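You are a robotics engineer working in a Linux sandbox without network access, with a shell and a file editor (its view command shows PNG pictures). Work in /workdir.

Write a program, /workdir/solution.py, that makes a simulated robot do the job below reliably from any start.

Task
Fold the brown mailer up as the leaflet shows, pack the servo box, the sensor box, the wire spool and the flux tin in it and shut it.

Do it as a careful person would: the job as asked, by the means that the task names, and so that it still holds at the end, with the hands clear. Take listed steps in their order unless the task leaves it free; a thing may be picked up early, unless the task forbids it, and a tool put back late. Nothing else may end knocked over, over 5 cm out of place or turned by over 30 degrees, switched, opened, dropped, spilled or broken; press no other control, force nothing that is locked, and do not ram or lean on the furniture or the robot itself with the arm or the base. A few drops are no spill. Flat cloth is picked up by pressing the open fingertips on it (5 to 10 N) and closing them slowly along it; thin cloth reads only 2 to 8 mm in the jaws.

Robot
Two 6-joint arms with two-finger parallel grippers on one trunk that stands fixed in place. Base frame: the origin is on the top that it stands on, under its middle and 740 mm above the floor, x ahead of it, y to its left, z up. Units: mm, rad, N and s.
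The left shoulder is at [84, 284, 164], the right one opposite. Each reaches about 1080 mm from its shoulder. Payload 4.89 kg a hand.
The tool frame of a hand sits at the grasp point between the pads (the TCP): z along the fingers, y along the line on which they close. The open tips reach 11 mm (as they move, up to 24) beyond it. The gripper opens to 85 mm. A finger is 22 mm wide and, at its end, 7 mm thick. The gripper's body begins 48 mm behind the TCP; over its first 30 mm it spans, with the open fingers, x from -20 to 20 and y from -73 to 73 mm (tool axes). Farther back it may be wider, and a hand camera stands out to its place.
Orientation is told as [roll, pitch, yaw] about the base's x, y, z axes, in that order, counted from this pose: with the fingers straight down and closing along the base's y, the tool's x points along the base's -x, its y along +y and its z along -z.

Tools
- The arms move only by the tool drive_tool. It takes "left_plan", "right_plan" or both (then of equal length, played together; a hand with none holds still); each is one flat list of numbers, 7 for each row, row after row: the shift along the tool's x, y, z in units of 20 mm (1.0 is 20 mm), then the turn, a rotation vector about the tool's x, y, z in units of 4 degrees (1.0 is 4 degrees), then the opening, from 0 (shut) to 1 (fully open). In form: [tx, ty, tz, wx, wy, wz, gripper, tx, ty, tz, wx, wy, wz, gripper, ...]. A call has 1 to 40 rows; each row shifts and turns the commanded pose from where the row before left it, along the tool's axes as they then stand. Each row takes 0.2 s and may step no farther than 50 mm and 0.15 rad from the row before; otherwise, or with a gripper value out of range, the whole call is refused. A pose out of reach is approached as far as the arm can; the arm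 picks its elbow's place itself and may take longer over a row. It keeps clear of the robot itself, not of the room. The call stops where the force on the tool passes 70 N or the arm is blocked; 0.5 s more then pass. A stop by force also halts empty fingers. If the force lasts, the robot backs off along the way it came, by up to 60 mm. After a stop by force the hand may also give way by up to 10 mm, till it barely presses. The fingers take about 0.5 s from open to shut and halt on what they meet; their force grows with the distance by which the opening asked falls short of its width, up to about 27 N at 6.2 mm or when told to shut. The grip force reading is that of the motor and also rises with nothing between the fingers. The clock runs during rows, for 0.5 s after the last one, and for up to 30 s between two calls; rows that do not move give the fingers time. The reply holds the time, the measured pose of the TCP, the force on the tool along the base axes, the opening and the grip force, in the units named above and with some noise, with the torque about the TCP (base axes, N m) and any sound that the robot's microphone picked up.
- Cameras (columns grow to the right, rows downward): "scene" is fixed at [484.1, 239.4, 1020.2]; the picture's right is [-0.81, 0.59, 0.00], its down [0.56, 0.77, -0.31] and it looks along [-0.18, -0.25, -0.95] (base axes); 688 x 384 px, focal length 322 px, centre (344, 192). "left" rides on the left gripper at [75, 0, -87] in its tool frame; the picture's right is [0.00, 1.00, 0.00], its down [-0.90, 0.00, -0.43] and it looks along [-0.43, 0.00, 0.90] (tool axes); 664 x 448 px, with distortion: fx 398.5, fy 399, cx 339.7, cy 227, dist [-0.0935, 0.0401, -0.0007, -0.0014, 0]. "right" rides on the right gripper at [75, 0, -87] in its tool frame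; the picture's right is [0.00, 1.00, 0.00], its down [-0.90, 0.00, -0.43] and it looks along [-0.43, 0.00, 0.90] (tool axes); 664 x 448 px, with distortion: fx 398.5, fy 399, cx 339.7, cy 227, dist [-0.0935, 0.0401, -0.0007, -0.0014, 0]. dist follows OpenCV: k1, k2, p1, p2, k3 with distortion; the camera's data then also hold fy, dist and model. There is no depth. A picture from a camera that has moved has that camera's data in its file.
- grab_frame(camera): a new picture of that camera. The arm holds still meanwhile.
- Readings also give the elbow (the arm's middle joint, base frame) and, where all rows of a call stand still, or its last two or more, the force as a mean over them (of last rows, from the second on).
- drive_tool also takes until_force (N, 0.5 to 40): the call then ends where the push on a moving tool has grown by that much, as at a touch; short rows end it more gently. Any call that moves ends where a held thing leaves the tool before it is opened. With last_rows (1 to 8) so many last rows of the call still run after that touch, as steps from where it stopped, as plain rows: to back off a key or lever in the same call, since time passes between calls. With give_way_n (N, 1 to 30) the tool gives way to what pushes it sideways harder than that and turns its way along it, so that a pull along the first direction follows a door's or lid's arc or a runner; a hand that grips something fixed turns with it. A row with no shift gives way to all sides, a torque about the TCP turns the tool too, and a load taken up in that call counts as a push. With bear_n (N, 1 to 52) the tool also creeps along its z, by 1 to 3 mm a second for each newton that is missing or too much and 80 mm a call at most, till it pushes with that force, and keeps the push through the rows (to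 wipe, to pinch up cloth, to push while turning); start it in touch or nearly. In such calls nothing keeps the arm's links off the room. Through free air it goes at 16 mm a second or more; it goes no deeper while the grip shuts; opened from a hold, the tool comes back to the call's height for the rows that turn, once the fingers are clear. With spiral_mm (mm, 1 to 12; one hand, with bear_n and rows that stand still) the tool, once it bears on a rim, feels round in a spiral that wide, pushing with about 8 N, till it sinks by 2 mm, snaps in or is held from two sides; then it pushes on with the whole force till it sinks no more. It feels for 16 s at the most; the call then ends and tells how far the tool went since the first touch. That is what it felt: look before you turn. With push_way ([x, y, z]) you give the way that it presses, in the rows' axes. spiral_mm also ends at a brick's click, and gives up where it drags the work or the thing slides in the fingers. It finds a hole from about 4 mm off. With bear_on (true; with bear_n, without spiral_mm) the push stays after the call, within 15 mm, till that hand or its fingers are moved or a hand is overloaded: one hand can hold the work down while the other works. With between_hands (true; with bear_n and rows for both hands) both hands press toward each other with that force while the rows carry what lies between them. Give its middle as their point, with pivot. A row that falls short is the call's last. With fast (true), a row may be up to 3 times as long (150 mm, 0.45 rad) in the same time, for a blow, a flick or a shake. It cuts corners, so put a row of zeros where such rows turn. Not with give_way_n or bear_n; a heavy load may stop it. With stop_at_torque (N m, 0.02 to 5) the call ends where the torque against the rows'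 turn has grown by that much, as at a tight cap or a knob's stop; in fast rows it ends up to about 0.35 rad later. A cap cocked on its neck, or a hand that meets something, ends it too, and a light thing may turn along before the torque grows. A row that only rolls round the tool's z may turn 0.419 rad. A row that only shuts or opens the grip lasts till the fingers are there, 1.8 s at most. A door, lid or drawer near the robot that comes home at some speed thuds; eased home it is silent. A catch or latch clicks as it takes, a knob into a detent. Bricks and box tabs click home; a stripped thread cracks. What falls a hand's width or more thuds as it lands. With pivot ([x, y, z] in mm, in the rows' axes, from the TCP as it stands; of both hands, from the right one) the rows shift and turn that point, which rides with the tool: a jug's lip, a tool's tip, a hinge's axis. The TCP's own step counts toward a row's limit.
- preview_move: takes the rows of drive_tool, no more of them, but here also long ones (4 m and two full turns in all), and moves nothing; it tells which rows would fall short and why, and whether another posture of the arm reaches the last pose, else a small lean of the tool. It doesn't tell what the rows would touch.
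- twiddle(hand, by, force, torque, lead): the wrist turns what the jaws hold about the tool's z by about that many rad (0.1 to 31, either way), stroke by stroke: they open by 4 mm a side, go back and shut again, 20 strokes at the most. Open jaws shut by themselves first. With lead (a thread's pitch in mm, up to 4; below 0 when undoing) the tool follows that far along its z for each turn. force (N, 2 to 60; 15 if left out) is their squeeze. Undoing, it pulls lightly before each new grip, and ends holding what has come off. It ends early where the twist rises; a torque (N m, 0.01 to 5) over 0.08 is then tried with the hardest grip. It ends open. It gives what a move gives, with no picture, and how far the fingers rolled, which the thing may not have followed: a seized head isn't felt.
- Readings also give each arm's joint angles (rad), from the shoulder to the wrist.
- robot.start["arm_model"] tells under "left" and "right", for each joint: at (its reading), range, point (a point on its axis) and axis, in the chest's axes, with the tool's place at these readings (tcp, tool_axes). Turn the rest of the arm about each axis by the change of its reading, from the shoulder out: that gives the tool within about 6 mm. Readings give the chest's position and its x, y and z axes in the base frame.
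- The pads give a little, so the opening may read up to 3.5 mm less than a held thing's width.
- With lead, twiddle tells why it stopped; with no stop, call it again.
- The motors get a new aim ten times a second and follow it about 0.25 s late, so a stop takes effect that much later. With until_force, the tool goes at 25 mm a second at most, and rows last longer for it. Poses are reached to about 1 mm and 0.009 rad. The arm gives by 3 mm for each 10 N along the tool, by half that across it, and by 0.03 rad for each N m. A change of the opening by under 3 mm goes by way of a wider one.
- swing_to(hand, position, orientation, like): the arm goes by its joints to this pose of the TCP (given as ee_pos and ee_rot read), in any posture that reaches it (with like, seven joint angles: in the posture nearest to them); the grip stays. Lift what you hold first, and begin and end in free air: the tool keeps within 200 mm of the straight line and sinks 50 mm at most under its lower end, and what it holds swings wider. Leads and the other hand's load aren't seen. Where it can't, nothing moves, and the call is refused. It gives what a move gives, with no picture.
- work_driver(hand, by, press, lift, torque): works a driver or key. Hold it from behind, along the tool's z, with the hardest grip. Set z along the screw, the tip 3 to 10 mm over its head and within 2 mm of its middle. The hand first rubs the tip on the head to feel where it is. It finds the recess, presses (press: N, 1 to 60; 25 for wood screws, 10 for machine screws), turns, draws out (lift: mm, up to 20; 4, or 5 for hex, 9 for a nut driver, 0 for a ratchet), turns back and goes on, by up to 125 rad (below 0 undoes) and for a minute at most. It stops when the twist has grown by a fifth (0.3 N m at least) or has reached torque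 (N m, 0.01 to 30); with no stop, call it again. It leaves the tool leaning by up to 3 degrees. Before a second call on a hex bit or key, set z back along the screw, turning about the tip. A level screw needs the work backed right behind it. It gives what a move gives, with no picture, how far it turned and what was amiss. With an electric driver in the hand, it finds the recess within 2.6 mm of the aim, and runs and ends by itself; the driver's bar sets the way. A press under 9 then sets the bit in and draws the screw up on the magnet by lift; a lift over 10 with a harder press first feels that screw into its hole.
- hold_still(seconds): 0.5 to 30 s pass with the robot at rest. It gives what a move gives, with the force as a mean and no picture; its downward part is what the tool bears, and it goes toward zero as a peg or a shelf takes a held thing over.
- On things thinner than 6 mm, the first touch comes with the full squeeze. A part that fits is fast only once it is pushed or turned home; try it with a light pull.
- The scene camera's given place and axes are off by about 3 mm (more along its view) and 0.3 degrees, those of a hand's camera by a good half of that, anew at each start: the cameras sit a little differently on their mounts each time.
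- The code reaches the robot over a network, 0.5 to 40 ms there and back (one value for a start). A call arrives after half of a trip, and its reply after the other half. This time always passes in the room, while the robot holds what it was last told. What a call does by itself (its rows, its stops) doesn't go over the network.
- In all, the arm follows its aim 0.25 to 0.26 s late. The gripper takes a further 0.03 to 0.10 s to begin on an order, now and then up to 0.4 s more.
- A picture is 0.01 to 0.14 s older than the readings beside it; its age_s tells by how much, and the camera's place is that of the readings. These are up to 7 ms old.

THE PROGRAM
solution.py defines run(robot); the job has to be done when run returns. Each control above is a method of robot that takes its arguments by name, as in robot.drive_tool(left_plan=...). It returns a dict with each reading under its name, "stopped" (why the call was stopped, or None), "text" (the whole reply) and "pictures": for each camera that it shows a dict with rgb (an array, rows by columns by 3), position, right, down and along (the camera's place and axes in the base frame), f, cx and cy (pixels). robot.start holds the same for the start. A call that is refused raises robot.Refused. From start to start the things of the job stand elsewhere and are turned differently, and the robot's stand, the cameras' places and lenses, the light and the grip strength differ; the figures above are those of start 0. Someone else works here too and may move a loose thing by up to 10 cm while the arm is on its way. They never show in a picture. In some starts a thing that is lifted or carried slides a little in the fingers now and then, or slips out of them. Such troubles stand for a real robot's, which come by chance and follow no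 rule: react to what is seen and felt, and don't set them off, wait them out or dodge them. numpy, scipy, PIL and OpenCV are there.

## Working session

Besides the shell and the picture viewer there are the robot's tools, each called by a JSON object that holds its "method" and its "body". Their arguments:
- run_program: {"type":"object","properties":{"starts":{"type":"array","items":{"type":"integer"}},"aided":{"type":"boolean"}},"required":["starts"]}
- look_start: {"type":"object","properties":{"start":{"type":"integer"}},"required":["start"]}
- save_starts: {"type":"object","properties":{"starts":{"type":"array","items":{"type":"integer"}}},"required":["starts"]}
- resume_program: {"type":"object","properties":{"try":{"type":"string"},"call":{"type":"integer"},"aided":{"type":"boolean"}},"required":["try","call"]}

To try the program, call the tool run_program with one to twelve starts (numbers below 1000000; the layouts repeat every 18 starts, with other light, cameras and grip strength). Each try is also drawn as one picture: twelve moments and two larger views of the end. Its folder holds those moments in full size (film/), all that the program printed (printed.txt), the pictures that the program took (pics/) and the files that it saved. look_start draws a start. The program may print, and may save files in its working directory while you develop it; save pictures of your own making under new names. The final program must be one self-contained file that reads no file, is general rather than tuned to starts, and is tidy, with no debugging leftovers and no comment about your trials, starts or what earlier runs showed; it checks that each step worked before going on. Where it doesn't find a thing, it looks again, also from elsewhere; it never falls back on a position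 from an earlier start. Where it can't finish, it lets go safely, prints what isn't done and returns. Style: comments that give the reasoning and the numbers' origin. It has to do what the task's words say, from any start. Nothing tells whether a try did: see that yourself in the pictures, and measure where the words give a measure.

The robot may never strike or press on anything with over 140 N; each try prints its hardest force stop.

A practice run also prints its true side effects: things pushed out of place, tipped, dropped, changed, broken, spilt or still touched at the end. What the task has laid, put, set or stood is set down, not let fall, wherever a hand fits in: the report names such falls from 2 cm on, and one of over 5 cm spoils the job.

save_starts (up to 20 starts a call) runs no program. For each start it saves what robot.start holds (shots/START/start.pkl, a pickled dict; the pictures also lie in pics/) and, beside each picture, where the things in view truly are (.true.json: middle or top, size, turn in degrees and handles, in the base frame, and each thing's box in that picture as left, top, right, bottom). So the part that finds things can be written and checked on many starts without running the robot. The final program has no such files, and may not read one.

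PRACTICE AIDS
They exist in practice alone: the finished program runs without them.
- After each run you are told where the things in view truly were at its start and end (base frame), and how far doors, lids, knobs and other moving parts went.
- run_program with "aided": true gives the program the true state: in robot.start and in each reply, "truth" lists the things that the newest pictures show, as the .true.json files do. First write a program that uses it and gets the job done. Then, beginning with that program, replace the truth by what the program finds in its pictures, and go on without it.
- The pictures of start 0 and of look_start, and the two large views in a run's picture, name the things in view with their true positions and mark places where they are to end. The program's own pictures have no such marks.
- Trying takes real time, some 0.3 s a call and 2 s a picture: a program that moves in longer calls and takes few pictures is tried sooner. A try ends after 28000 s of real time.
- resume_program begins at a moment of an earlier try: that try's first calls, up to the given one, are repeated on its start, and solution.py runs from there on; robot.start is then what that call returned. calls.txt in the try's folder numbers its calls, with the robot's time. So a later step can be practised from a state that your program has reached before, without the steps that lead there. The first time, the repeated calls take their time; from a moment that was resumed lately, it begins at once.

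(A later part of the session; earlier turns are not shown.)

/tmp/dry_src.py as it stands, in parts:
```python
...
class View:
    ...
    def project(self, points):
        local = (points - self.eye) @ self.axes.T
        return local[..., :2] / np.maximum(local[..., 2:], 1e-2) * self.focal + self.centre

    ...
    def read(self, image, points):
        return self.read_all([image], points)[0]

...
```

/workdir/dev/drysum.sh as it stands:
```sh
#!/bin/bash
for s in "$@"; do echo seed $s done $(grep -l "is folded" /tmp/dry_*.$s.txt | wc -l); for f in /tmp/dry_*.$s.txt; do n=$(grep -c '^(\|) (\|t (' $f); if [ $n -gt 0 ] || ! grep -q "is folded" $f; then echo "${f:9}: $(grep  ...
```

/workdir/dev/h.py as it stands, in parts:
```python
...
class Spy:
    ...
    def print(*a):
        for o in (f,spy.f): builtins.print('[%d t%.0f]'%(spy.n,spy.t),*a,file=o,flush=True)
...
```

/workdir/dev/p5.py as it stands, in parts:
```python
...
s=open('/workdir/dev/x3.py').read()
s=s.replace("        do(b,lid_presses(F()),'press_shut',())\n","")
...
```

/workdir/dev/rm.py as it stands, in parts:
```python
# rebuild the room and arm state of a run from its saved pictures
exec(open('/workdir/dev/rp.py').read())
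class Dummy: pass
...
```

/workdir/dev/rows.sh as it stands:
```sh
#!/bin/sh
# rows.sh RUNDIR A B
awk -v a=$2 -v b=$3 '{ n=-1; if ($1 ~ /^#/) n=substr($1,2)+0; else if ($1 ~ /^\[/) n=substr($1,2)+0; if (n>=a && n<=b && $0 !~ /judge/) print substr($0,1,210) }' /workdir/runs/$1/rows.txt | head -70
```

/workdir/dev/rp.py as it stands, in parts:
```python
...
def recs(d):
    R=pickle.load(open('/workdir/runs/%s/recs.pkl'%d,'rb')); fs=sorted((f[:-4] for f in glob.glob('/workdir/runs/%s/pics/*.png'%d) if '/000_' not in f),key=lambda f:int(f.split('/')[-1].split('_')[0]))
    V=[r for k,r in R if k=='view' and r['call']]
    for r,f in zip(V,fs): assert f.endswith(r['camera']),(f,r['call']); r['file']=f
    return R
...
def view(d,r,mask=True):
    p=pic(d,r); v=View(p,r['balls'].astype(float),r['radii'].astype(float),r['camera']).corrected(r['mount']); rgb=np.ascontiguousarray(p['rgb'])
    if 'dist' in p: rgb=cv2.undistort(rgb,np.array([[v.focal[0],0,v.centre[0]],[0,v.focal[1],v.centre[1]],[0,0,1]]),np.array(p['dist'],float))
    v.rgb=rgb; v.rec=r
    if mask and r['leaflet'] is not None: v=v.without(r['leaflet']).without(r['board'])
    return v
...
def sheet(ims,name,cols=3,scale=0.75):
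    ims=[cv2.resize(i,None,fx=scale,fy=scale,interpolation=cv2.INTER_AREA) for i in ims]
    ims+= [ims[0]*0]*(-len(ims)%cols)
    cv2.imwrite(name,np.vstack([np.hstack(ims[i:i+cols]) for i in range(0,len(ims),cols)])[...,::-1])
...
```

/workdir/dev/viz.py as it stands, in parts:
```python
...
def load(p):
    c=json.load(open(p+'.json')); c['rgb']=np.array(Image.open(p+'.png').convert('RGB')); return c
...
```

```bash
cd /workdir && awk '$1 ~ /^#/ { n=substr($1,2)+0; if (n>=563) print substr($0,1,125)}' runs/057_start98/rows.txt | head -90
```

```text
 #565 r t1196 [-136.8  123.4  129.3] F [-0.5 -0.2 -0.6] w0.0  H [0.3 0.5 0.9] [-1.7 -0.6] 1   
 #566 r t1202 [-63.3  58.6 140.3] F [-1.  -0.9 -0.2] w0.0 tuck=26 w-=159 H [2.3 0.6 0. ] [-0.7 -2.3] 1   
 #567 r t1212 [-63.3  58.5 140.3] F [-1.1 -0.9  0.2] w0.0  H [1.5 0.5 0.5] [-0.7 -2.3] 1   
 #568 r t1214 [-124.1   43.9  147.6] F [-0.7 -0.2 -0.6] w0.0 tuck=25 w-=95 H [-0.2  0.6  2. ] [-1.2 -1.4] 1   
 #569 r t1216 [-161.7   29.9  205.5] F [ 0.6 -0.  -0.4] w0.0  H [0.1 1.2 0.3] [-1.7 -0.6] 1   
 #570 r t1221 [-89.2  20.2 244.9] F [ 0.5 -0.3  0.2] w0.0  H [-0.7  1.   1.6] [-1.7 -0.6] 1   
 #572 r t1230 [-59.8   2.3 315. ] F [ 0.2 -0.6  0.2] w0.0  H [ 0.  -0.1  1.2] [-0.6 -0.1] 1   
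 #573 r t1233 [-56.1  -5.2 336.3] F [ 0.1 -0.1 -0. ] w0.0  H [-1.   0.7  0.6] [-0.6 -0.1] 1   
 #575 l t1238 [ 40.3 107.8 193.3] F [0.  0.  0.1] w48.4  H [ 0.2 -1.  -0.8] [-0.6  0.2] 0   
 #576 l t1239 [ 40.4 107.8 207.1] F [1.  0.8 0.5] w48.4  H [-0.3  0.1 -0.1] [-0.6  0.2] 0   
 #577 l t1240 [ 40.5 108.2 297.6] F [ 0.9  0.2 -0.7] w48.4  H [ 0.2 -0.4  0.4] [-0.6  0.2] 0   
 #578 r t1242 [-118.3  -65.8  577.8] F [ 0.4  1.2 -0.3] w0.0  H [ 0.6 -0.3  0. ] [-0.6  0.2] 0   
 #579 l t1249 [-28.3 -56.2 152. ] F [-0.  -0.3 -0.3] w26.6  H [ 0.1 -0.5 -0.7] [-0.6  0.2] 0   
 #582 l t1250 [-29.1 -56.   66.5] F [0.4 0.2 0.3] w26.6  H [-0.1 -0.5  0. ] [2.  2.2] 1   
 #583 l t1252 [-29.1 -56.1  52. ] F [ 0.3  0.  -0.3] w26.6  H [ 0.4 -0.1 -0.6] [2.  2.2] 1   
 #584 l t1254 [-29.2 -56.1  52. ] F [-0.2  0.4  0.5] w2.6  H [-0.8  0.4 -0.3] [ 2.1 -0. ] -0   
 #585 l t1256 [-110.1  -28.6   53.2] F [-0.3  0.2 -1.6] w2.6  H [-0.2  0.2 -0.2] [-45.7 -27.2] -59   
 #586 l t1257 [-110.2  -28.6   52.3] F [ 0.1 -0.2 -0.9] w2.6  H [0.3 0.1 0.3] [-45.7 -27.2] -59   
 #587 l t1259 [-28.7 -56.9  52.2] F [-0.2 -0.1  0. ] w26.1  H [ 0.4 -0.   0.6] [ 2.5 -0.5] 0   
 #588 l t1260 [-28.6 -56.7  66.9] F [ 0.1 -0.4  0. ] w26.1  H [-0.4 -0.6  0.7] [ 2.5 -0.5] 0   
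 #589 l t1261 [-29.3 -55.9 153. ] F [ 0.2  0.3 -0.5] w26.1  H [-0.7 -0.3  0. ] [ 2.5 -0.5] 0   
 #590 l t1262 [-77.6  -9.  178.5] F [-0.7  0.1  0. ] w26.1  H [-0.5 -0.2  0.7] [ 2.5 -0.5] 0   
 #591 r t1266 [138.8   0.7 166.6] F [ 0.3 -0.1 -0.2] w64.3  H [-0.3  1.2  0.1] [ 2.5 -0.5] 0   
 #594 r t1268 [105.3   0.3  82.8] F [-0.4  0.3  0.4] w64.3  H [ 0.6 -1.  -0.1] [-0.2 -0.1] 0   
 #595 r t1269 [105.6   0.5  74.7] F [ 0.1 -0.3  0.8] w64.3  H [-0.2 -0.1 -0.7] [-0.2 -0.1] 0   
 #596 r t1271 [105.6   0.7  74.4] F [-0.7 -1.2  6.2] w64.8  H [-0.6 -0.2  0. ] [-0.2 -0.1] 0   
 #597 r t1272 [105.2   2.3  73.3] F [ 0.2 -1.7 27.5] w66.9  H [-0.2 -0.2  1. ] [-0.2 -0.1] 0   
 #598 r t1274 [105.7   3.3  73. ] F [ 0.1 -2.9 36.8] w66.9  H [ 1.  -0.2 -0.3] [-0.2 -0.1] 0   
 #599 l t1280 [-44.5 109.  294.2] F [0.2 0.2 0.2] w48.1  H [ 1.1 -2.5 38.1] [-0.2 -0.1] 0   
 #602 l t1282 [ -9.  109.  195.6] F [-0.1  0.2 -0.3] w48.1  H [-0.2 -3.5 37.7] [-0.4  0.3] 1   
 #603 l t1284 [ -9.2 109.1 195.6] F [0.1 0.6 0.8] w3.2 tuck=26 H [ 1.  -3.6 37.5] [-0.4  0.3] 1   
 #604 l t1289 [ -9.6  71.6 168.4] F [1.5 0.4 3.4] w2.8 lid=-20 tuck=100 H [ 0.4 -2.6 38. ] [-0.4  1.3] 1   
 #605 l t1298 [ -9.8  71.6 168.4] F [0.8 0.4 3.2] w2.8  H [ 1.  -2.4 37.4] [-0.4  1.3] 1   
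 #606 l t1300 [ -9.2  86.7 190.6] F [-3.2  2.4  5.4] w2.8 back=86 lid=-22 tuck=58 H [ 0.3 -3.3 37.9] [-0.4  1.3] 1   
 #607 l t1302 [ -9.6  85.8 190.7] F [-0.   0.4  0.3] w24.1 lid=-21 tuck=57 H [ 0.7 -1.9 36.5] [-0.4  1.3] 1   
 #608 l t1304 [-39.5  40.9 259.3] F [ 0.6  0.5 -0.3] w24.1  H [ 0.7 -2.5 35.7] [-0.4  1.3] 1   
 #609 l t1311 [-74.2 -58.3 340.2] F [0. 0. 0.] w24.1  H [ 0.7 -3.4 36.8] [-0.4  1.3] 1   
 #611 r t1315 [105.1   3.3  75.3] F [-0.4  0.5  0.2] w64.1  H [ 0.2 -0.4  0.4] [0.8 2.5] 0  stopped in row 5 (right hand): th
 #612 r t1316 [103.6   1.8  84.3] F [-0.3  0.5 -1. ] w64.1  H [ 0.5 -0.2  1. ] [0.8 2.5] 0   
 #613 r t1318 [136.7   2.  166.9] F [ 0.   0.3 -0.6] w64.1  H [-0.2  0.5  0.5] [0.8 2.5] 0   
 #614 r t1321 [  -6.1 -312.3  347.9] F [ 0.4 -0.3 -0.1] w64.1  H [0.  0.  0.1] [0.8 2.5] 0   
 #615 l t1328 [ 28.  -56.9 151.2] F [ 0.   0.2 -0. ] w26.2  H [ 0.2 -0.4  0.8] [0.8 2.5] 0   
 #618 l t1330 [ 28.2 -56.6  65.8] F [-0.1 -0.3 -0.2] w26.2  H [-0.2 -0.8 -0.2] [-2.2  1.8] 0   
 #619 l t1331 [ 28.2 -56.7  51.7] F [ 0.3 -0.2 -0.3] w26.2  H [ 0.8 -0.8 -0.2] [-2.2  1.8] 0   
 #620 l t1333 [ 28.2 -56.4  51.8] F [-0.1 -0.1  0.6] w2.6 t-=92 H [ 0.2 -0.2 -0.2] [-2.3 -0.2] 0   
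 #621 l t1338 [ 50.4 196.7  52.3] F [-0.6 -0.5 -0.7] w2.6  H [-0.2  0.4  0.9] [114.1 195.7] -120   
 #622 l t1339 [ 50.9 196.7  51.7] F [-0.5 -0.3  0.6] w2.6  H [-0.6  0.5 -0.2] [115.1 195.7] -120   
 #623 l t1341 [ 27.8 -57.2  51.7] F [-0.  -0.1  0.1] w25.9  H [-0.8 -0.3  0.7] [-3.4 -1.1] 0   
 #624 l t1342 [ 27.4 -56.9  67.4] F [-0.4 -0.3 -0.4] w25.9  H [ 1.1 -1.1  0.5] [-3.4 -1.1] 0   
 #625 l t1344 [ 28.5 -56.6 151.6] F [ 0.7 -0.4 -0.3] w25.9  H [-0.5  1.3 -0.3] [-3.4 -1.1] 0   
 #626 l t1345 [151.6   0.  159.3] F [0.6 0.  0.1] w64.1  H [-0.   0.2  0.3] [-3.4 -1.1] 0   
 #629 l t1347 [106.3  -1.3  80.7] F [0.5 0.1 0. ] w64.1  H [-0.1  0.8  0.4] [-2.  -0.6] 0   
 #630 l t1349 [107.   -0.5  73.9] F [-0.3 -0.2 -0. ] w64.1  H [0.2 0.1 0.4] [-2.  -0.6] 0   
 #631 l t1350 [106.9   0.1  72. ] F [0.1 0.9 2. ] w64.1  H [-0.2 -0.3 -0.6] [-2.  -0.6] 0   
 #632 l t1351 [106.9   0.2  71.7] F [0.8 0.1 7.6] w64.3  H [ 0.5  0.5 -0.4] [-2.  -0.6] 0   
 #633 l t1353 [105.7   0.7  71. ] F [ 6.3 -0.9 19.8] w66.2  H [-0.7  0.7 -1.1] [-2.  -0.6] 0   
 #634 l t1355 [105.4   1.   70.7] F [11.1 -1.3 27.7] w66.4 fe+=91 be+=91 H [ 1.2 -0.3 -1.2] [-2.  -0.6] 0   
 #635 l t1356 [105.1   1.1  70.7] F [11.9 -1.5 31.2] w66.9  H [-0.1  0.6  0.2] [-2.  -0.6] 0   
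 #636 l t1357 [103.4   1.   70.5] F [ 8.8 -1.1 33.1] w66.9  H [ 0.2  0.6 -0.3] [-3.3 -0.2] 0   
 #637 r t1362 [-10.9 128.  283.2] F [-0.3  0.6  0.1] w46.0  H [ 6.5 -0.7 33.5] [-4.7  0.2] 0   
 #640 r t1365 [  1.5 128.  225.1] F [-0.  -0.8 -0.1] w46.0  H [ 7.2 -1.3 32.4] [-1.4  1.1] 0   
 #641 r t1374 [ -3.  -18.6 116.1] F [ 1.8 -1.6  4.2] w47.4 lid=58 tuck=110 H [ 5.8 -1.4 33. ] [-1.4  1.1] 0   
 #642 r t1375 [ -3.  -18.6 116.1] F [ 2.5 -1.9  3.6] w47.4  H [ 4.9 -1.5 32.8] [-1.4  1.1] 0   
 #643 r t1378 [ -5.9 -30.9  92.2] F [ 4.8 -2.2  2.5] w47.0 lid=74 H [ 5.5 -1.5 32.4] [-1.4  1.1] 0   
 #644 r t1379 [ -5.5 -34.   94.6] F [ 0.1 -1.5  2.1] w47.6 lid=73 tuck=99 fe+=89 be+=89 H [ 0.9 -0.1  4.5] [-2.8  3.8] -1  st
 #645 l t1381 [105.3   1.6  70. ] F [ 2.3 -0.3 36. ] w67.0 tuck=99 H [ 0.1 -0.6  1.4] [-2.8  3.8] 0   
 #646 r t1383 [  5.1 -53.4 104.4] F [-0.1  0.5 -0.3] w45.9 lid=74 H [ 2.7 -0.4 34.8] [-2.8  3.8] 0   
 #647 r t1386 [  5.1 -59.4  70. ] F [1.  0.6 4. ] w46.2 lid=95 tuck=83 H [ 3.  -0.8 34.4] [-2.8  3.8] 0   
 #648 r t1388 [  4.9 -59.5  69.6] F [ 3.5 -0.9 10.2] w46.6  H [ 2.2 -0.4 34.5] [-2.8  3.8] 0   
 #649 r t1389 [  4.9 -59.5  69.6] F [ 3.1 -1.2 10.3] w46.6  H [ 2.5 -0.2 34.3] [-2.8  3.8] 0   
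 #650 r t1402 [  4.5 -59.5  69.6] F [ 2.7 -1.2 10.2] w46.6  H [ 2.1 -0.8 34.1] [-3.7  3.3] 0   
 #651 r t1403 [  5.6 -58.7  73.8] F [-0.5 -0.8  0.7] w45.9  H [ 2.7 -0.2 35. ] [-3.7  3.3] 0   
 #652 r t1405 [  5.6 -59.4 137. ] F [-0.4 -0.  -0.5] w45.9  H [ 3.5 -0.8 34. ] [-4.1  4.2] 0   
 #653 l t1407 [106.5   0.7  70.7] F [ 0.2  0.5 -0.2] w64.5  H [-0.3 -0.5  0.1] [-5.   3.7] 0  stopped in row 7 (left hand): t
 #654 l t1408 [106.5   1.3  81.8] F [-0.2 -0.6  0.1] w64.5  H [ 0.   0.  -0.5] [-5.   3.7] 0   
 #655 l t1409 [150.8   0.7 160.7] F [-0.3  0.2 -0.7] w64.5  H [-0.1  0.5  0.3] [-5.   3.7] 0   
 #656 r t1411 [ -5.1  -2.6 279.5] F [0.2 0.2 0.5] w45.9  H [-0.6  0.2  0.1] [-5.   3.7] 0   
 #658 l t1413 [ 147.3 -106.1  263.5] F [ 0.1 -0.1  0.4] w64.5  H [ 0.4 -0.7 -0.3] [-5.   3.7] 0   
 #660 r t1415 [  0.5 -33.  164.7] F [ 0.1 -0.2 -0.4] w0.0  H [-0.5 -0.5  0.4] [-1.6 -0.1] 1   
 #663 r t1417 [ -0.6 -33.4 115. ] F [0.2 0.8 0. ] w0.0  H [-0.  -0.1  1.1] [-0.6 -0.6] 1   
 #664 r t1420 [ -0.1 -33.1  89.2] F [-0.1 -0.1 -0.2] w0.0  H [ 0.5 -0.5  0.6] [-0.6 -0.6] 1   
 #665 r t1422 [  0.5 -33.8 164.4] F [-0.   1.1  0.1] w0.0  H [-0.1 -0.   0.4] [-0.6 -0.6] 1   
 #666 r t1424 [ -3.2  -4.7 279.3] F [0.1 0.1 0.1] w0.0  H [0.  0.6 0.5] [-0.6 -0.6] 1   
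 #668 r t1427 [  0.9  -2.9 319.8] F [ 0.3 -0.1  0.1] w0.0  H [ 0.3  0.1 -0.5] [-0.6 -0.6] 1   
 #670 r t1428 [  0.8  -6.  280. ] F [-0.2  0.1 -0.6] w0.0  H [-0.1  0.2  0.5] [-0.6 -1.2] 1   
```

```bash
cd /workdir && ls runs/057_start98/pics | tail -45 | grep png | tr '\n' ' '; cat dev/rp.py | head -40
```

```text
580_right.png 588_right.png 591_left.png 598_right.png 606_right.png 612_left.png 618_right.png 626_right.png 629_right.png 636_left.png 648_right.png 656_left.png 666_left.png 673_left.png 684_left.png 695_right.png 715_right.png 717_left.png 719_right.png 725_right.png 727_right.png 729_right.png 730_scene.png import os; os.environ['OMP_NUM_THREADS']=os.environ['OPENBLAS_NUM_THREADS']='1'
import glob,pickle,json,sys,time
for _f in sorted(glob.glob('/workdir/src/*.py')): exec(compile(open(_f).read(),_f,'exec'))
np.set_printoptions(precision=1,suppress=True,linewidth=220)
SHORT={k:(k if isinstance(k,str) else ''.join(w[0] for w in k[0].split())+'+-'[k[1]<0]) for k in PANELS}
@functools.lru_cache(20)
def recs(d):
    R=pickle.load(open('/workdir/runs/%s/recs.pkl'%d,'rb')); fs=sorted((f[:-4] for f in glob.glob('/workdir/runs/%s/pics/*.png'%d) if '/000_' not in f),key=lambda f:int(f.split('/')[-1].split('_')[0]))
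    V=[r for k,r in R if k=='view' and r['call']]
    for r,f in zip(V,fs): assert f.endswith(r['camera']),(f,r['call']); r['file']=f
    return R
def pic(d,r):
    f=r.get('file','/workdir/runs/%s/pics/000_%s'%(d,r['camera']))
    p=json.load(open(f+'.json')); p['rgb']=cv2.imread(f+'.png')[...,::-1]; return p
def view(d,r,mask=True):
    p=pic(d,r); v=View(p,r['balls'].astype(float),r['radii'].astype(float),r['camera']).corrected(r['mount']); rgb=np.ascontiguousarray(p['rgb'])
    if 'dist' in p: rgb=cv2.undistort(rgb,np.array([[v.focal[0],0,v.centre[0]],[0,v.focal[1],v.centre[1]],[0,0,1]]),np.array(p['dist'],float))
    v.rgb=rgb; v.rec=r
    if mask and r['leaflet'] is not None: v=v.without(r['leaflet']).without(r['board'])
    return v
def overlay(v,states,cols=((0,255,0),(255,0,0),(0,0,255)),mode='rgb',text=''):
    im=v.rgb.copy() if mode=='rgb' else np.dstack([(255*v.brown).astype(np.uint8)]*3)
    im=(im*(0.55+0.45*v.free[...,None])).astype(np.uint8)
    for s,c in zip(states,cols):
        if s is None: continue
        for sl in mailer_of(s).slabs().values():
            cs=sl.corners()
            if ((cs-v.eye)@v.axes[2]).min()>1: cv2.polylines(im,[np.round(16*v.project(cs).clip(-3000,3000)).astype(np.int32)],True,c,1,cv2.LINE_AA,4)
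    cv2.putText(im,text,(5,18),0,0.6,(255,255,0),2)
    return cv2.resize(im,(664,448))
def sheet(ims,name,cols=3,scale=0.75):
    ims=[cv2.resize(i,None,fx=scale,fy=scale,interpolation=cv2.INTER_AREA) for i in ims]
    ims+= [ims[0]*0]*(-len(ims)%cols)
    cv2.imwrite(name,np.vstack([np.hstack(ims[i:i+cols]) for i in range(0,len(ims),cols)])[...,::-1])
def judges(d): return [r for k,r in recs(d) if k=='judge']
def judge_at(d,call): return [j for j in judges(d) if j['views'][-1]['call']<=call][-1]
```

```bash
cd /workdir && cat > /tmp/a.py <<'EOF'
exec(open('/workdir/dev/rp.py').read())
d='057_start98'; ims=[]
for k,r in recs(d):
    if k=='view' and (r['call'] in (557,563,571,574,580,616)):
        v=view(d,r,False); im=v.rgb.copy()
        c=r['leaflet']
        if ((c-v.eye)@v.axes[2]).min()>1: cv2.polylines(im,[np.round(v.project(c)).astype(np.int32)],True,(255,0,0),1)
        cv2.putText(im,str(r['call']),(5,18),0,0.6,(255,255,0),2); ims.append(cv2.resize(im,(664,448)))
sheet(ims,'/tmp/s.png',3,0.7)
EOF
python3 /tmp/a.py
```

```text
(no output)
```

View /tmp/s.png

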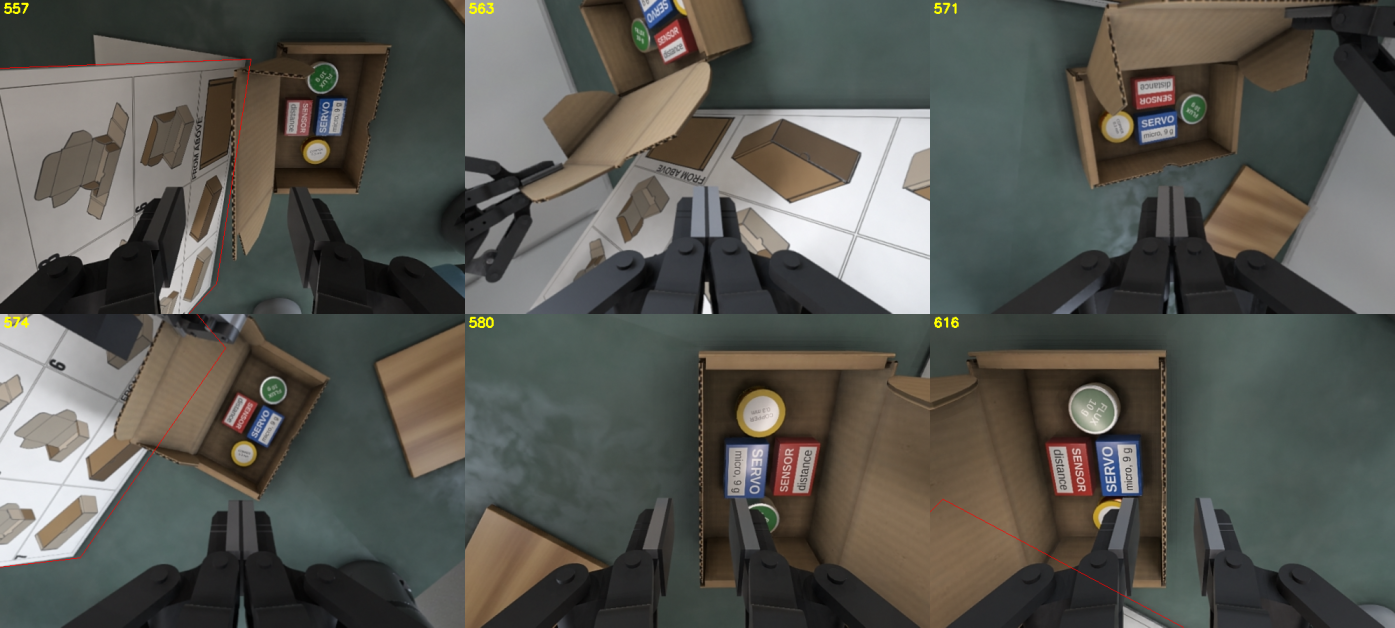

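```bash
cd /workdir && cat src/72_look.py src/10_math.py; dev/drysum.sh 10
```

```text
# ---------------------------------------------------------------------------- looking
CAMERA_PLACE, CAMERA_AXES = np.array([75.0, 0, -87]), unit([[0, 1, 0], [-0.9, 0, -0.43], [-0.43, 0, 0.9]])
CAMERA_FIELD = np.array([0.78, 0.53])  # tangents of half a picture's width and height
GAZE = unit([-0.23, 0, 0.97])  # the middle of what the fingers leave free of the picture, in tool axes
VIEW_TOOLS = np.array([tool_axes(side, lean, side + aside) for side in range(0, 360, 30)
                       for lean, aside in ((0, 0), (18, 0), (35, 0), (-15, 0), (25, 90), (25, -90))])
LOAD_CORNERS = np.array(list(itertools.product((-26, 26), (-31, 31), (0, 32))))  # round a thing in the fingers, in tool axes
SEEN, HINTED = 0.42, 0.2  # scores of a thing that is plainly seen, and of a trace that is worth a closer look


class Lookout(Bench):
    """Keeps track of the room, the mailer and the things to pack."""

    def __init__(self, robot):
        super().__init__(robot)
        self.mounts = {camera: np.zeros(6) for camera in CAMERA_SLOTS}
        self.things, self.board = things_to_pack(), None
        self.doubted = False  # whether a glance has led to a second look since the last step

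    def view(self, camera, picture=None):
        balls, radii = zip(*[self.arms.balls(hand) for hand in HANDS])
        return View(picture or self.arms.picture(camera), np.vstack(balls), np.concatenate(radii), camera).corrected(self.mounts[camera])

    def of_mailer(self, view):
        """The board and the leaflet's drawings are as brown as the mailer, and the things hide parts of it."""
        hulls = [self.leaflet.corners(), self.board.corners(BOARD_TOP / 2)]
        for thing in self.things:
            if thing.packed:
                thing.place = self.spot_for(thing)
            if thing.place is not None:
                slab = thing.slab().grown(5)
                hulls.append(np.vstack([slab.corners(slab.half), slab.corners(-slab.half)]))
        if self.arms.carrying:
            p, R = self.arms.pose(self.arms.carrying)
            hulls.append(p + LOAD_CORNERS @ R.T)
        return functools.reduce(View.without, hulls, view)

    def telling(self, eye, shown):
        """Narrows a viewpoint's shown() to the points that of_mailer leaves in its picture."""
        return lambda points: shown(points) & ~(self.leaflet.met_by(eye, points) | self.board.met_by(eye, points))

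    def spot_for(self, thing):
        return self.mailer.place + self.mailer.axes @ [*thing.spot, 0]

    def view_from_best(self, target, distances, doubt, hands=HANDS):
        """Take a free hand to a viewpoint, and a picture from there. doubt(hand, eye, axes, shown) is what
        a viewpoint would leave open, where shown(points) tells which of some points it sees."""
        arms, R = self.arms, np.tile(VIEW_TOOLS, (len(distances), 1, 1))
        eyes = target - np.repeat(distances, len(VIEW_TOOLS))[:, None] * (R @ GAZE)
        p, options, rated = eyes - R @ CAMERA_PLACE, [], []
        for hand in hands:
            if not self.holding or self.holding[0] != hand:
                q, reach = inverse_kinematics(hand, p, R)
                some = np.flatnonzero(reach > 0)
                costs = (length((q[some] - arms.joints(hand)) * JOINT_SWEEP) / 600
                         - comfort(self.slack_function(hand, arms.opening[hand])(q[some]) - 5))
                options += [(cost, hand, i, q[i]) for cost, i in zip(costs, some) if np.isfinite(cost)]
        for cost, hand, i, q in sorted(options, key=lambda option: option[0])[:90]:
            if len(rated) > 9 and cost > min(rated)[0]:
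                break
            own, other = self.room.arm_slack(hand, q, arms.opening[hand])[1:], arms.balls(OTHER[hand])
            balls, radii = np.vstack([own[0], other[0], MAST_BALLS[:, :3]]), np.r_[own[1], other[1], MAST_BALLS[:, 3]]
            axes = CAMERA_AXES @ R[i].T

            def shown(points):
                rays = unit(points - eyes[i])
                framed = (np.abs(rays @ axes[:2].T) < (rays @ axes[2])[:, None] * CAMERA_FIELD).all(1)
                return framed & ~hidden(eyes[i], rays, balls, radii + 5)
            rated.append((cost + doubt(hand, eyes[i], axes, shown), hand, i))
        for detours, count in ((False, 10), (True, 3)):
            for _, hand, i in sorted(rated)[:count]:
                path = self.path_to(hand, p[i], R[i], arms.opening[hand], detours=detours)
                if path:
                    arms.follow(hand, path, rest=2)
                    return self.view(hand)
        raise Trouble("no hand gets to where it could look")

    def view_points(self, points, distances, facing=EZ):
        return self.view_from_best(points.mean(0), distances, lambda hand, eye, axes, shown: 12 * (1 - shown(points).mean())
                                   + 4 * (1 - unit(eye - points.mean(0)) @ facing))

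    def view_mailer(self, state, information, wanted, contest=None, distances=(300, 380), hands=HANDS, earlier=()):
        """A view from where the standard deviations of a state would come closest to the wanted ones, and a contest be settled.
        One from the same side as an earlier one would only repeat its mistakes."""
        rims = Rims(state)
        weights = 0.3 + np.minimum(length(rims.motions[3:]).T @ (1 / wanted[3:SHAPE]), 1)

        def doubt(hand, eye, axes, shown):
            shown = self.telling(eye, shown)
            visible = shown(rims.points)
            return (((sigmas(information + rims.promise(hand, eye, axes, visible)) / wanted) ** 2).sum() + 3 * (1 - visible.mean())
                    + (4 * contest.doubts(eye, shown).sum() if contest else 0)
                    + 3 * sum(ramp(length(eye - view.eye), 160, 40) for view in earlier))
        return self.of_mailer(self.view_from_best(weights @ rims.points / weights.sum(), distances, doubt, hands))

    def find_room(self, views, margin):
        """Returns whether all was plainly seen. The leaflet and the board are taken so much bigger than they are."""
        table = find_table(views)
        leaflet, leaflet_score = find_leaflet(views, table)
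        self.leaflet = leaflet_slab(leaflet)
        views = [view.without(self.leaflet.corners()) for view in views]
        blank, blank_score = find_blank(views, table)
        self.mailer = Mailer(*blank)
        board, board_score = find_board(views, table, self.mailer)
        self.board = Slab([*board[:2], BOARD_TOP / 2], turn(EZ, board[2]), centred(BOARD), BOARD_TOP / 2)
        loaded_board = Slab([*board[:2], 13], self.board.axes, centred(BOARD), 14)
        self.room = Room(table, walls_by(table, leaflet, board), [self.leaflet.grown(margin), loaded_board.grown(margin / 4)])
        return min(leaflet_score, blank_score, board_score) > 0.25

    def survey(self):
        """A first guess at the room from the start's pictures is enough to go and look at its parts."""
        views = [self.view(camera, picture) for camera, picture in self.arms.robot.start["pictures"].items()]
        self.find_room(views, 40)
        for hand in HANDS:
            with contextlib.suppress(Trouble):
                self.rise_over_leaflet(hand)
        for distances in ((450, 550), (350, 620), (400, 500)):
            for points, facing in ((self.board.corners(), EZ), (self.leaflet.corners(), self.leaflet.axes[:, 2]),
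                                   (self.mailer.origin + rim_points(FLAT) @ self.mailer.axes.T, EZ)):
                with contextlib.suppress(Trouble):
                    views.append(self.view_points(np.vstack([points, points.mean(0)]), distances, facing))
            views.append(self.view("scene"))
            if self.find_room(views, 0):
                break
            self.find_room(views, 40)
            views = views[-8:]
        else:
            raise Trouble("the blank, the board or the leaflet was not found")
        self.calibrate()
        for view in views:
            self.note_things(view)

    def calibrate(self):
        """The flat blank, seen from several sides, tells how the hands' cameras sit on their mounts."""
        state, views = state_of(self.mailer), []
        spread, wanted = spreads(30, 0.01, 0.65), spreads(1.0, np.inf, 0.16)
        wanted[CAMERA_SLOTS["scene"]] = np.inf
        fit = Fit(state, np.diag(spread ** -2.0), spread, 1.0)
        for hand in HANDS:
            with contextlib.suppress(Trouble):
                self.clear_away(OTHER[hand], (self.mailer.origin + np.outer([100, 250, 400], EZ), np.full(3, 170.0)))
            for _ in range(3):
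                with contextlib.suppress(Trouble):
                    view = self.view_mailer(state, fit.information, wanted, None, (240, 360), [hand])
                    alone = self.judge([view], [state], {}, spreads(15, 0.01))
                    if alone.match < 0.7:
                        continue
                    # Pictures from before someone moved the blank are of no use any more.
                    views = views * bool(length((alone.state - state)[:3] * [1, 1, 3]) < 14) + [view]
                    state[:3] = alone.state[:3] if len(views) == 1 else state[:3]
                    fit = refined(views, state, state, spread, (8, 6, 4, 2.5, 2, 2))
                    state[:3], self.mailer = fit.state[:3], self.mailer.moved(*fit.state[:3])
        if not views:
            raise Trouble("the blank cannot be made out")
        self.mounts.update({hand: fit.state[CAMERA_SLOTS[hand]] for hand in HANDS})

    def judge(self, views, guesses, limits, spread):
        fit = fitted(views, guesses, limits, spread)
        if borne_out(views, fit, 0.8):
            return fit
        return refitted(views, views + [self.of_mailer(self.view("scene"))], fit, guesses, limits, spread)

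    def adopt(self, state):
        mailer = mailer_of(state)
        self.mailer = mailer.folded({**dict.fromkeys(lying_flat(mailer.folds), 0.0), **dict.fromkeys(held_fast(mailer.folds), 90.0)})

    def look(self, outcomes=({},), limits=None, place=4.0, keenness=2.0):
        """See what became of the mailer. Outcomes are likely changes of its folds, the likeliest first; limits are the
        ranges of the creases that may have changed, first the one that matters most and should be seen to so many degrees."""
        limits, guesses = limits or {}, [state_of(self.mailer.folded(changes)) for changes in outcomes]
        spread, views = spreads(place, 2.0, special={name: 12 for name in limits}), []
        wanted = spreads(0.9, np.inf, np.inf, {name: 5 if i else keenness for i, name in enumerate(limits)})
        wanted[CAMERA_SLOTS["scene"]] = np.inf
        fit, before = Fit(guesses[0], np.diag(spread ** -2.0), spread, 0.0), self.mailer
        try:
            for _ in range(3):
                self.adopt(fit.state)
                expected, *rivals = [np.r_[fit.state[:3], state[3:]] for state in guesses + [fit.state]]
                views.append(self.view_mailer(fit.state, fit.information, wanted, Contest(expected, rivals), earlier=views))
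                fit = self.judge(views, guesses, limits, spread)
                if fit.match > 0.75 and (fit.sigma < 2.6 * wanted).all() and (len(views) > 1 or oddity(fit.state, expected) < 0.5):
                    break
        finally:
            self.mailer = before
        if not pinned_down(fit):
            raise Lost("the mailer cannot be made out")
        self.adopt(fit.state)

    def seek_mailer(self):
        """Look all over the table for a mailer that is not where it should be."""
        views, table = [self.view("scene")], self.room.table
        for y in (-350, 0, 350):
            with contextlib.suppress(Trouble):
                views.append(self.view_points(table.at(0, y) + np.vstack([ring(300, 0, 8), ring(120, 0, 8)]), (500, 600)))
        places = np.array([(*table.at(x, y)[:2], yaw) for x in range(-375, 376, 25) for y in range(-550, 551, 25)
                           for yaw in range(0, 360, 20)])
        self.adopt(relocated([self.of_mailer(view) for view in views], state_of(self.mailer), places, 10))

    def glance(self, hand):
        """Check and sharpen what is known of the mailer, from where a hand is about to go in. Such a picture may
        show little of it, so one that does not fit is followed up by a proper look, but only once."""
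        view = self.view(hand)
        views = [self.of_mailer(view)]
        fit = fitted(views, [state_of(self.mailer)], {}, spreads(2.2, 2.0))
        if borne_out(views, fit, 0.62):
            self.adopt(fit.state)
        elif not self.doubted:
            self.doubted = True
            raise Surprise("the mailer does not look as it did")
        return view

    def might_be(self, alternatives):
        """Which of some other foldings of the shut box the pictures cannot rule out."""
        box = self.mailer.folded({"lid": 90.0, "tuck": 90.0})
        contest, possible = Contest(state_of(box), [state_of(box.folded(changes)) for changes in alternatives]), np.ones(len(alternatives), bool)

        def doubt(hand, eye, axes, shown):
            return 25 * contest.doubts(eye, self.telling(eye, shown))[possible].mean()

        for _ in range(3):
            view = self.view_from_best(box.origin + 75 * EZ, (300, 380), doubt)
            possible &= ~contest.refuted(self.of_mailer(view))
            if not possible.any():
                break
        return possible

    def support(self, point):
        """The height of what a thing at this point would stand on; None off the table."""
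        if (np.abs(self.mailer.from_base(point)[:2]) < [SIDE_X, WALL_Y]).all():
            return CARD
        if self.board.distance(point * [1, 1, 0] + EZ) < 3:
            return BOARD_TOP
        return 0.0 if self.room.on_table(point) > 0 else None

    def note_things(self, view, things=None, enough=SEEN):
        """Take over the places of those things that a view shows, and return them. Off the board they are obstacles of their own."""
        view, found = view.without(self.leaflet.corners()), []
        for thing in things or self.things:
            score, place, foot = thing.sought(view, self.support)
            if score > enough:
                if thing.place is not None:  # a box looks the same when turned by half, a round thing always
                    place[2] = thing.place[2] + (0 if thing.round else wrap(place[2] - thing.place[2], 180))
                thing.place, thing.foot = place, foot
                found.append(thing)
        self.room.things[2:] = [thing.slab() for thing in self.things if thing.place is not None and not thing.foot]
        return found

    def search(self, thing):
        """Look for a thing: where it was, wherever the scene camera has a trace of it, and then all over the table."""
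        def targets():
            if thing.place is not None:
                yield thing.slab().origin, 110
            yield self.board.origin, 150
            yield self.mailer.origin, 120
            if self.note_things(self.view("scene"), [thing], HINTED):
                yield thing.slab().origin, 60
            spots = [self.room.table.at(x, y) for x in (-280, 0, 280) for y in (-450, -150, 150, 450)]
            yield from [(spot, 170) for spot in sorted(spots, key=lambda spot: length(spot - self.board.origin))]

        for middle, radius in targets():
            with contextlib.suppress(Trouble):
                points = middle + np.vstack([ring(radius, 0, 8), ring(radius / 3, 0, 8)])
                view = self.view_points(points, (330, 420))
                if thing in self.note_things(view, [other for other in self.things if other is thing or not other.packed]):
                    return
        raise Trouble(f"the {thing.name} was not found")

import collections
import contextlib
import copy
import functools
import itertools
import re

import cv2
import numpy as np
from scipy import ndimage
from scipy.sparse import csr_matrix
from scipy.sparse.csgraph import dijkstra
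from scipy.spatial.transform import Rotation

# Units: mm, N, s; angles of hinges and tool leans in degrees, all others in rad.
EX, EY, EZ = np.eye(3)
HANDS = ("left", "right")
OTHER = {"left": "right", "right": "left"}
TOOL_DOWN = np.diag([-1.0, 1.0, -1.0])  # the tool's axes at roll = pitch = yaw = 0


class Trouble(Exception):
    """A step cannot be done, or did not work."""
    caution = 0.0  # by how much the gaps to the robot's own parts are to grow for the next try


class Cramped(Trouble):
    """The robot will not bring an arm so close to its own parts."""
    caution = 5.0


class NoWay(Trouble):
    """No way was found that keeps all the due gaps."""
    caution = -4.0


class Surprise(Trouble):
    """Something is not where it was when a step was planned."""


class Lost(Trouble):
    """The pictures do not show the mailer where it should be."""


def unit(v):
    v = np.asarray(v, float)
    return v / np.linalg.norm(v, axis=-1, keepdims=True)


def length(v):
    return np.sqrt(np.einsum("...i,...i", v, v))


def turn(axis, degrees):
    return Rotation.from_rotvec(np.asarray(axis, float) * np.radians(degrees)).as_matrix()


def heading(degrees):
    return np.array([np.cos(np.radians(degrees)), np.sin(np.radians(degrees)), 0.0])


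def wrap(degrees, period=360.0):
    return (degrees + period / 2) % period - period / 2


def tool_axes(camera_side, lean=0.0, lean_side=0.0):
    """Axes of a tool that points down with its camera toward one heading, and whose
    wrist is then leant by so many degrees toward another."""
    x = heading(camera_side)
    upright = np.column_stack([x, np.cross(-EZ, x), -EZ])
    return turn(np.cross(EZ, heading(lean_side)), lean) @ upright

seed 10 done 9
10.10.txt:   
11.10.txt:   
```

```bash
cd /workdir && cat > /tmp/a.py <<'EOF'
import pickle,glob,numpy as np,re
n=0
for d in sorted(glob.glob('/workdir/runs/0[3-5]*')):
    try: R=pickle.load(open(d+'/recs.pkl','rb')); log=open(d+'/log.txt').read()
    except Exception: continue
    n+=1
    last={}
    packs={m[2]:int(m[1]) for m in re.finditer(r'\[(\d+) t\d+\] pack the (.*)',log)}
    for k,r in R:
        if k!='view': continue
        for t in r['truth']:
            nm=t['name']
            if nm not in('servo box','sensor box','wire spool','flux tin','brown mailer') or 'centre' not in t: continue
            v=np.r_[t['centre'],t['yaw']]
            lim=packs.get(nm,10000) if nm!='brown mailer' else 22
            if nm in last and np.abs(v-last[nm][1])[:3].max()>8 and r['call']<=lim+8: print(d[-12:],nm,'calls',last[nm][0],'-',r['call'],'pack at',lim,last[nm][1],v)
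            last[nm]=r['call'],v
    for m in re.finditer(r'\[(\d+) t\d+\] \(the (.*) (does not show|is not in the f)',log): print('   ',d[-12:],m[0])
print(n)
EOF
python3 /tmp/a.py
```

```text
/045_start23 sensor box calls 178 - 186 pack at 341 [327. 413.  17. -16.] [329. 426.  17. -11.]
/045_start23 servo box calls 178 - 186 pack at 321 [219. 314.  17.  -6.] [229. 320.  17.  -1.]
/045_start23 wire spool calls 178 - 186 pack at 373 [307. 299.  17. -10.] [319. 312.  17.  -5.]
    /045_start36 [401 t933] (the wire spool is not in the f
    /048_start41 [437 t939] (the wire spool is not in the f
    /048_start47 [577 t1208] (the flux tin is not in the f
/051_start64 brown mailer calls 7 - 10 pack at 22 [  21. -196.    2.  -24.] [-128. -257.    2.  -14.]
/051_start64 brown mailer calls 11 - 13 pack at 22 [-128. -257.    2.  -14.] [-285. -233.    2.  -23.]
    /054_start57 [378 t772] (the servo box is not in the f
    /055_start63 [386 t811] (the sensor box does not show
    /055_start63 [439 t890] (the flux tin does not show
    /055_start71 [381 t810] (the servo box does not show
    /055_start82 [402 t870] (the servo box is not in the f
    /055_start86 [574 t1207] (the flux tin is not in the f
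    /055_start87 [493 t1054] (the servo box does not show
    /057_start77 [468 t970] (the sensor box is not in the f
    /057_start89 [421 t896] (the servo box does not show
82
```

```bash
cd /workdir && for x in "057_start89 372 445" "055_start87 484 505" "055_start63 378 395"; do dev/rows.sh $x | grep -v "^ #" | cut -c1-190; echo; done
```

```text
[372 t792]     things 372 right serv MISSED sens [-1.   0.1  0.6 -0.5] wire [-0.1 -0.1  0.   0. ] flux [-0.  -0.1  0.  -0.5]
[375 t797]     things 375 right serv [ 0.1 -1.2  1.1  0. ]
[382 t807] (the right arm fell short)
[383 t808] (the right arm fell short)
[394 t842]     look err [-0.2 -2.   0.3]  
[396 t845]     things 396 right serv MISSED sens [-0.4 -0.  -0.3 -0.5] wire [-0.3 -0.6  0.   0. ] flux [-0.3 -0.2  0.  -0.5]
[398 t848]     things 398 right serv MISSED sens [ 0.5  0.1  0.6 -0.5] wire [-0.3 -0.4  0.   0. ] flux [-0.3 -0.3  0.  -0.5]
[400 t851]     things 400 right serv MISSED sens MISSED wire [-1.3 -1.   0.   0. ] flux MISSED
[401 t851]     things 401 scene serv MISSED
[403 t855]     things 403 right serv [-0.8 -0.1  0.7  0. ] sens [-1.4 -0.2  0.9 -0.5] wire MISSED flux [-1.4  0.4  0.  -0.5]
[403 t855]   slide left clamp [ 223.1 -110.8  -19.7] [223.1  29.2  10.3] 6
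[406 t868]     glance m1.00 s0.00 moved [-0.1  0.7 -0.3] err [-0.6 -1.4  0. ]  
[418 t889]     things 418 left serv MISSED sens MISSED wire MISSED flux MISSED
[421 t896]     things 421 right serv MISSED
[421 t896] (the servo box does not show where it was)
[423 t900]     look err [-2.6 -1.3  0.1] back=88(+0) o+=90(+0) t+=91(-1) i+=90(+0) 
[425 t904]     things 425 right serv MISSED sens MISSED wire MISSED flux MISSED
[427 t908]     things 427 right serv [-1.8  0.2  0.1  0. ] sens MISSED wire [-1.3  0.3  0.   0. ] flux MISSED
[429 t912]     things 429 right serv MISSED sens MISSED wire MISSED flux MISSED
[431 t917]     things 431 right serv MISSED

[490 t1050]     look err [ 0.7 -2.8  0.1] back=88(-1) o-=90(+0) t-=93(-3) i-=86(+4) 
[490 t1050] pack the servo box
[493 t1054]     things 493 right serv MISSED
[493 t1054] (the servo box does not show where it was)
[495 t1060]     look err [ 0.1 -3.9  0.2]  
[497 t1063]     things 497 right serv [ 1.  -1.1 -0.2  0. ] sens [ 1.1 -2.1 -1.3 -0.5] wire [ 1.7 -1.6  0.   0. ] flux [ 2.3  0.3  0.  -0.5]
[500 t1067]     things 500 right serv MISSED

[384 t807]     things 384 right sens [ 0.4 -0.3  0.5 -0.5]
[384 t807]   brought out [ 20.7 267.1  91.2] [101.4 214.7  94.5] ('right', (180, 15, np.float64(34.0)), np.float64(54.0))
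[386 t811]     things 386 right sens MISSED
[386 t811] (the sensor box does not show where it was)
[388 t816]     look err [-0.4 -0.8 -0.4]  
[390 t820]     things 390 right sens [ 0.7  0.2 -0.7 -0.5] wire [-0.2  1.1  0.   0. ] flux MISSED
[392 t822]     things 392 right sens [-0.5  0.5  0.5 -0.5]
```

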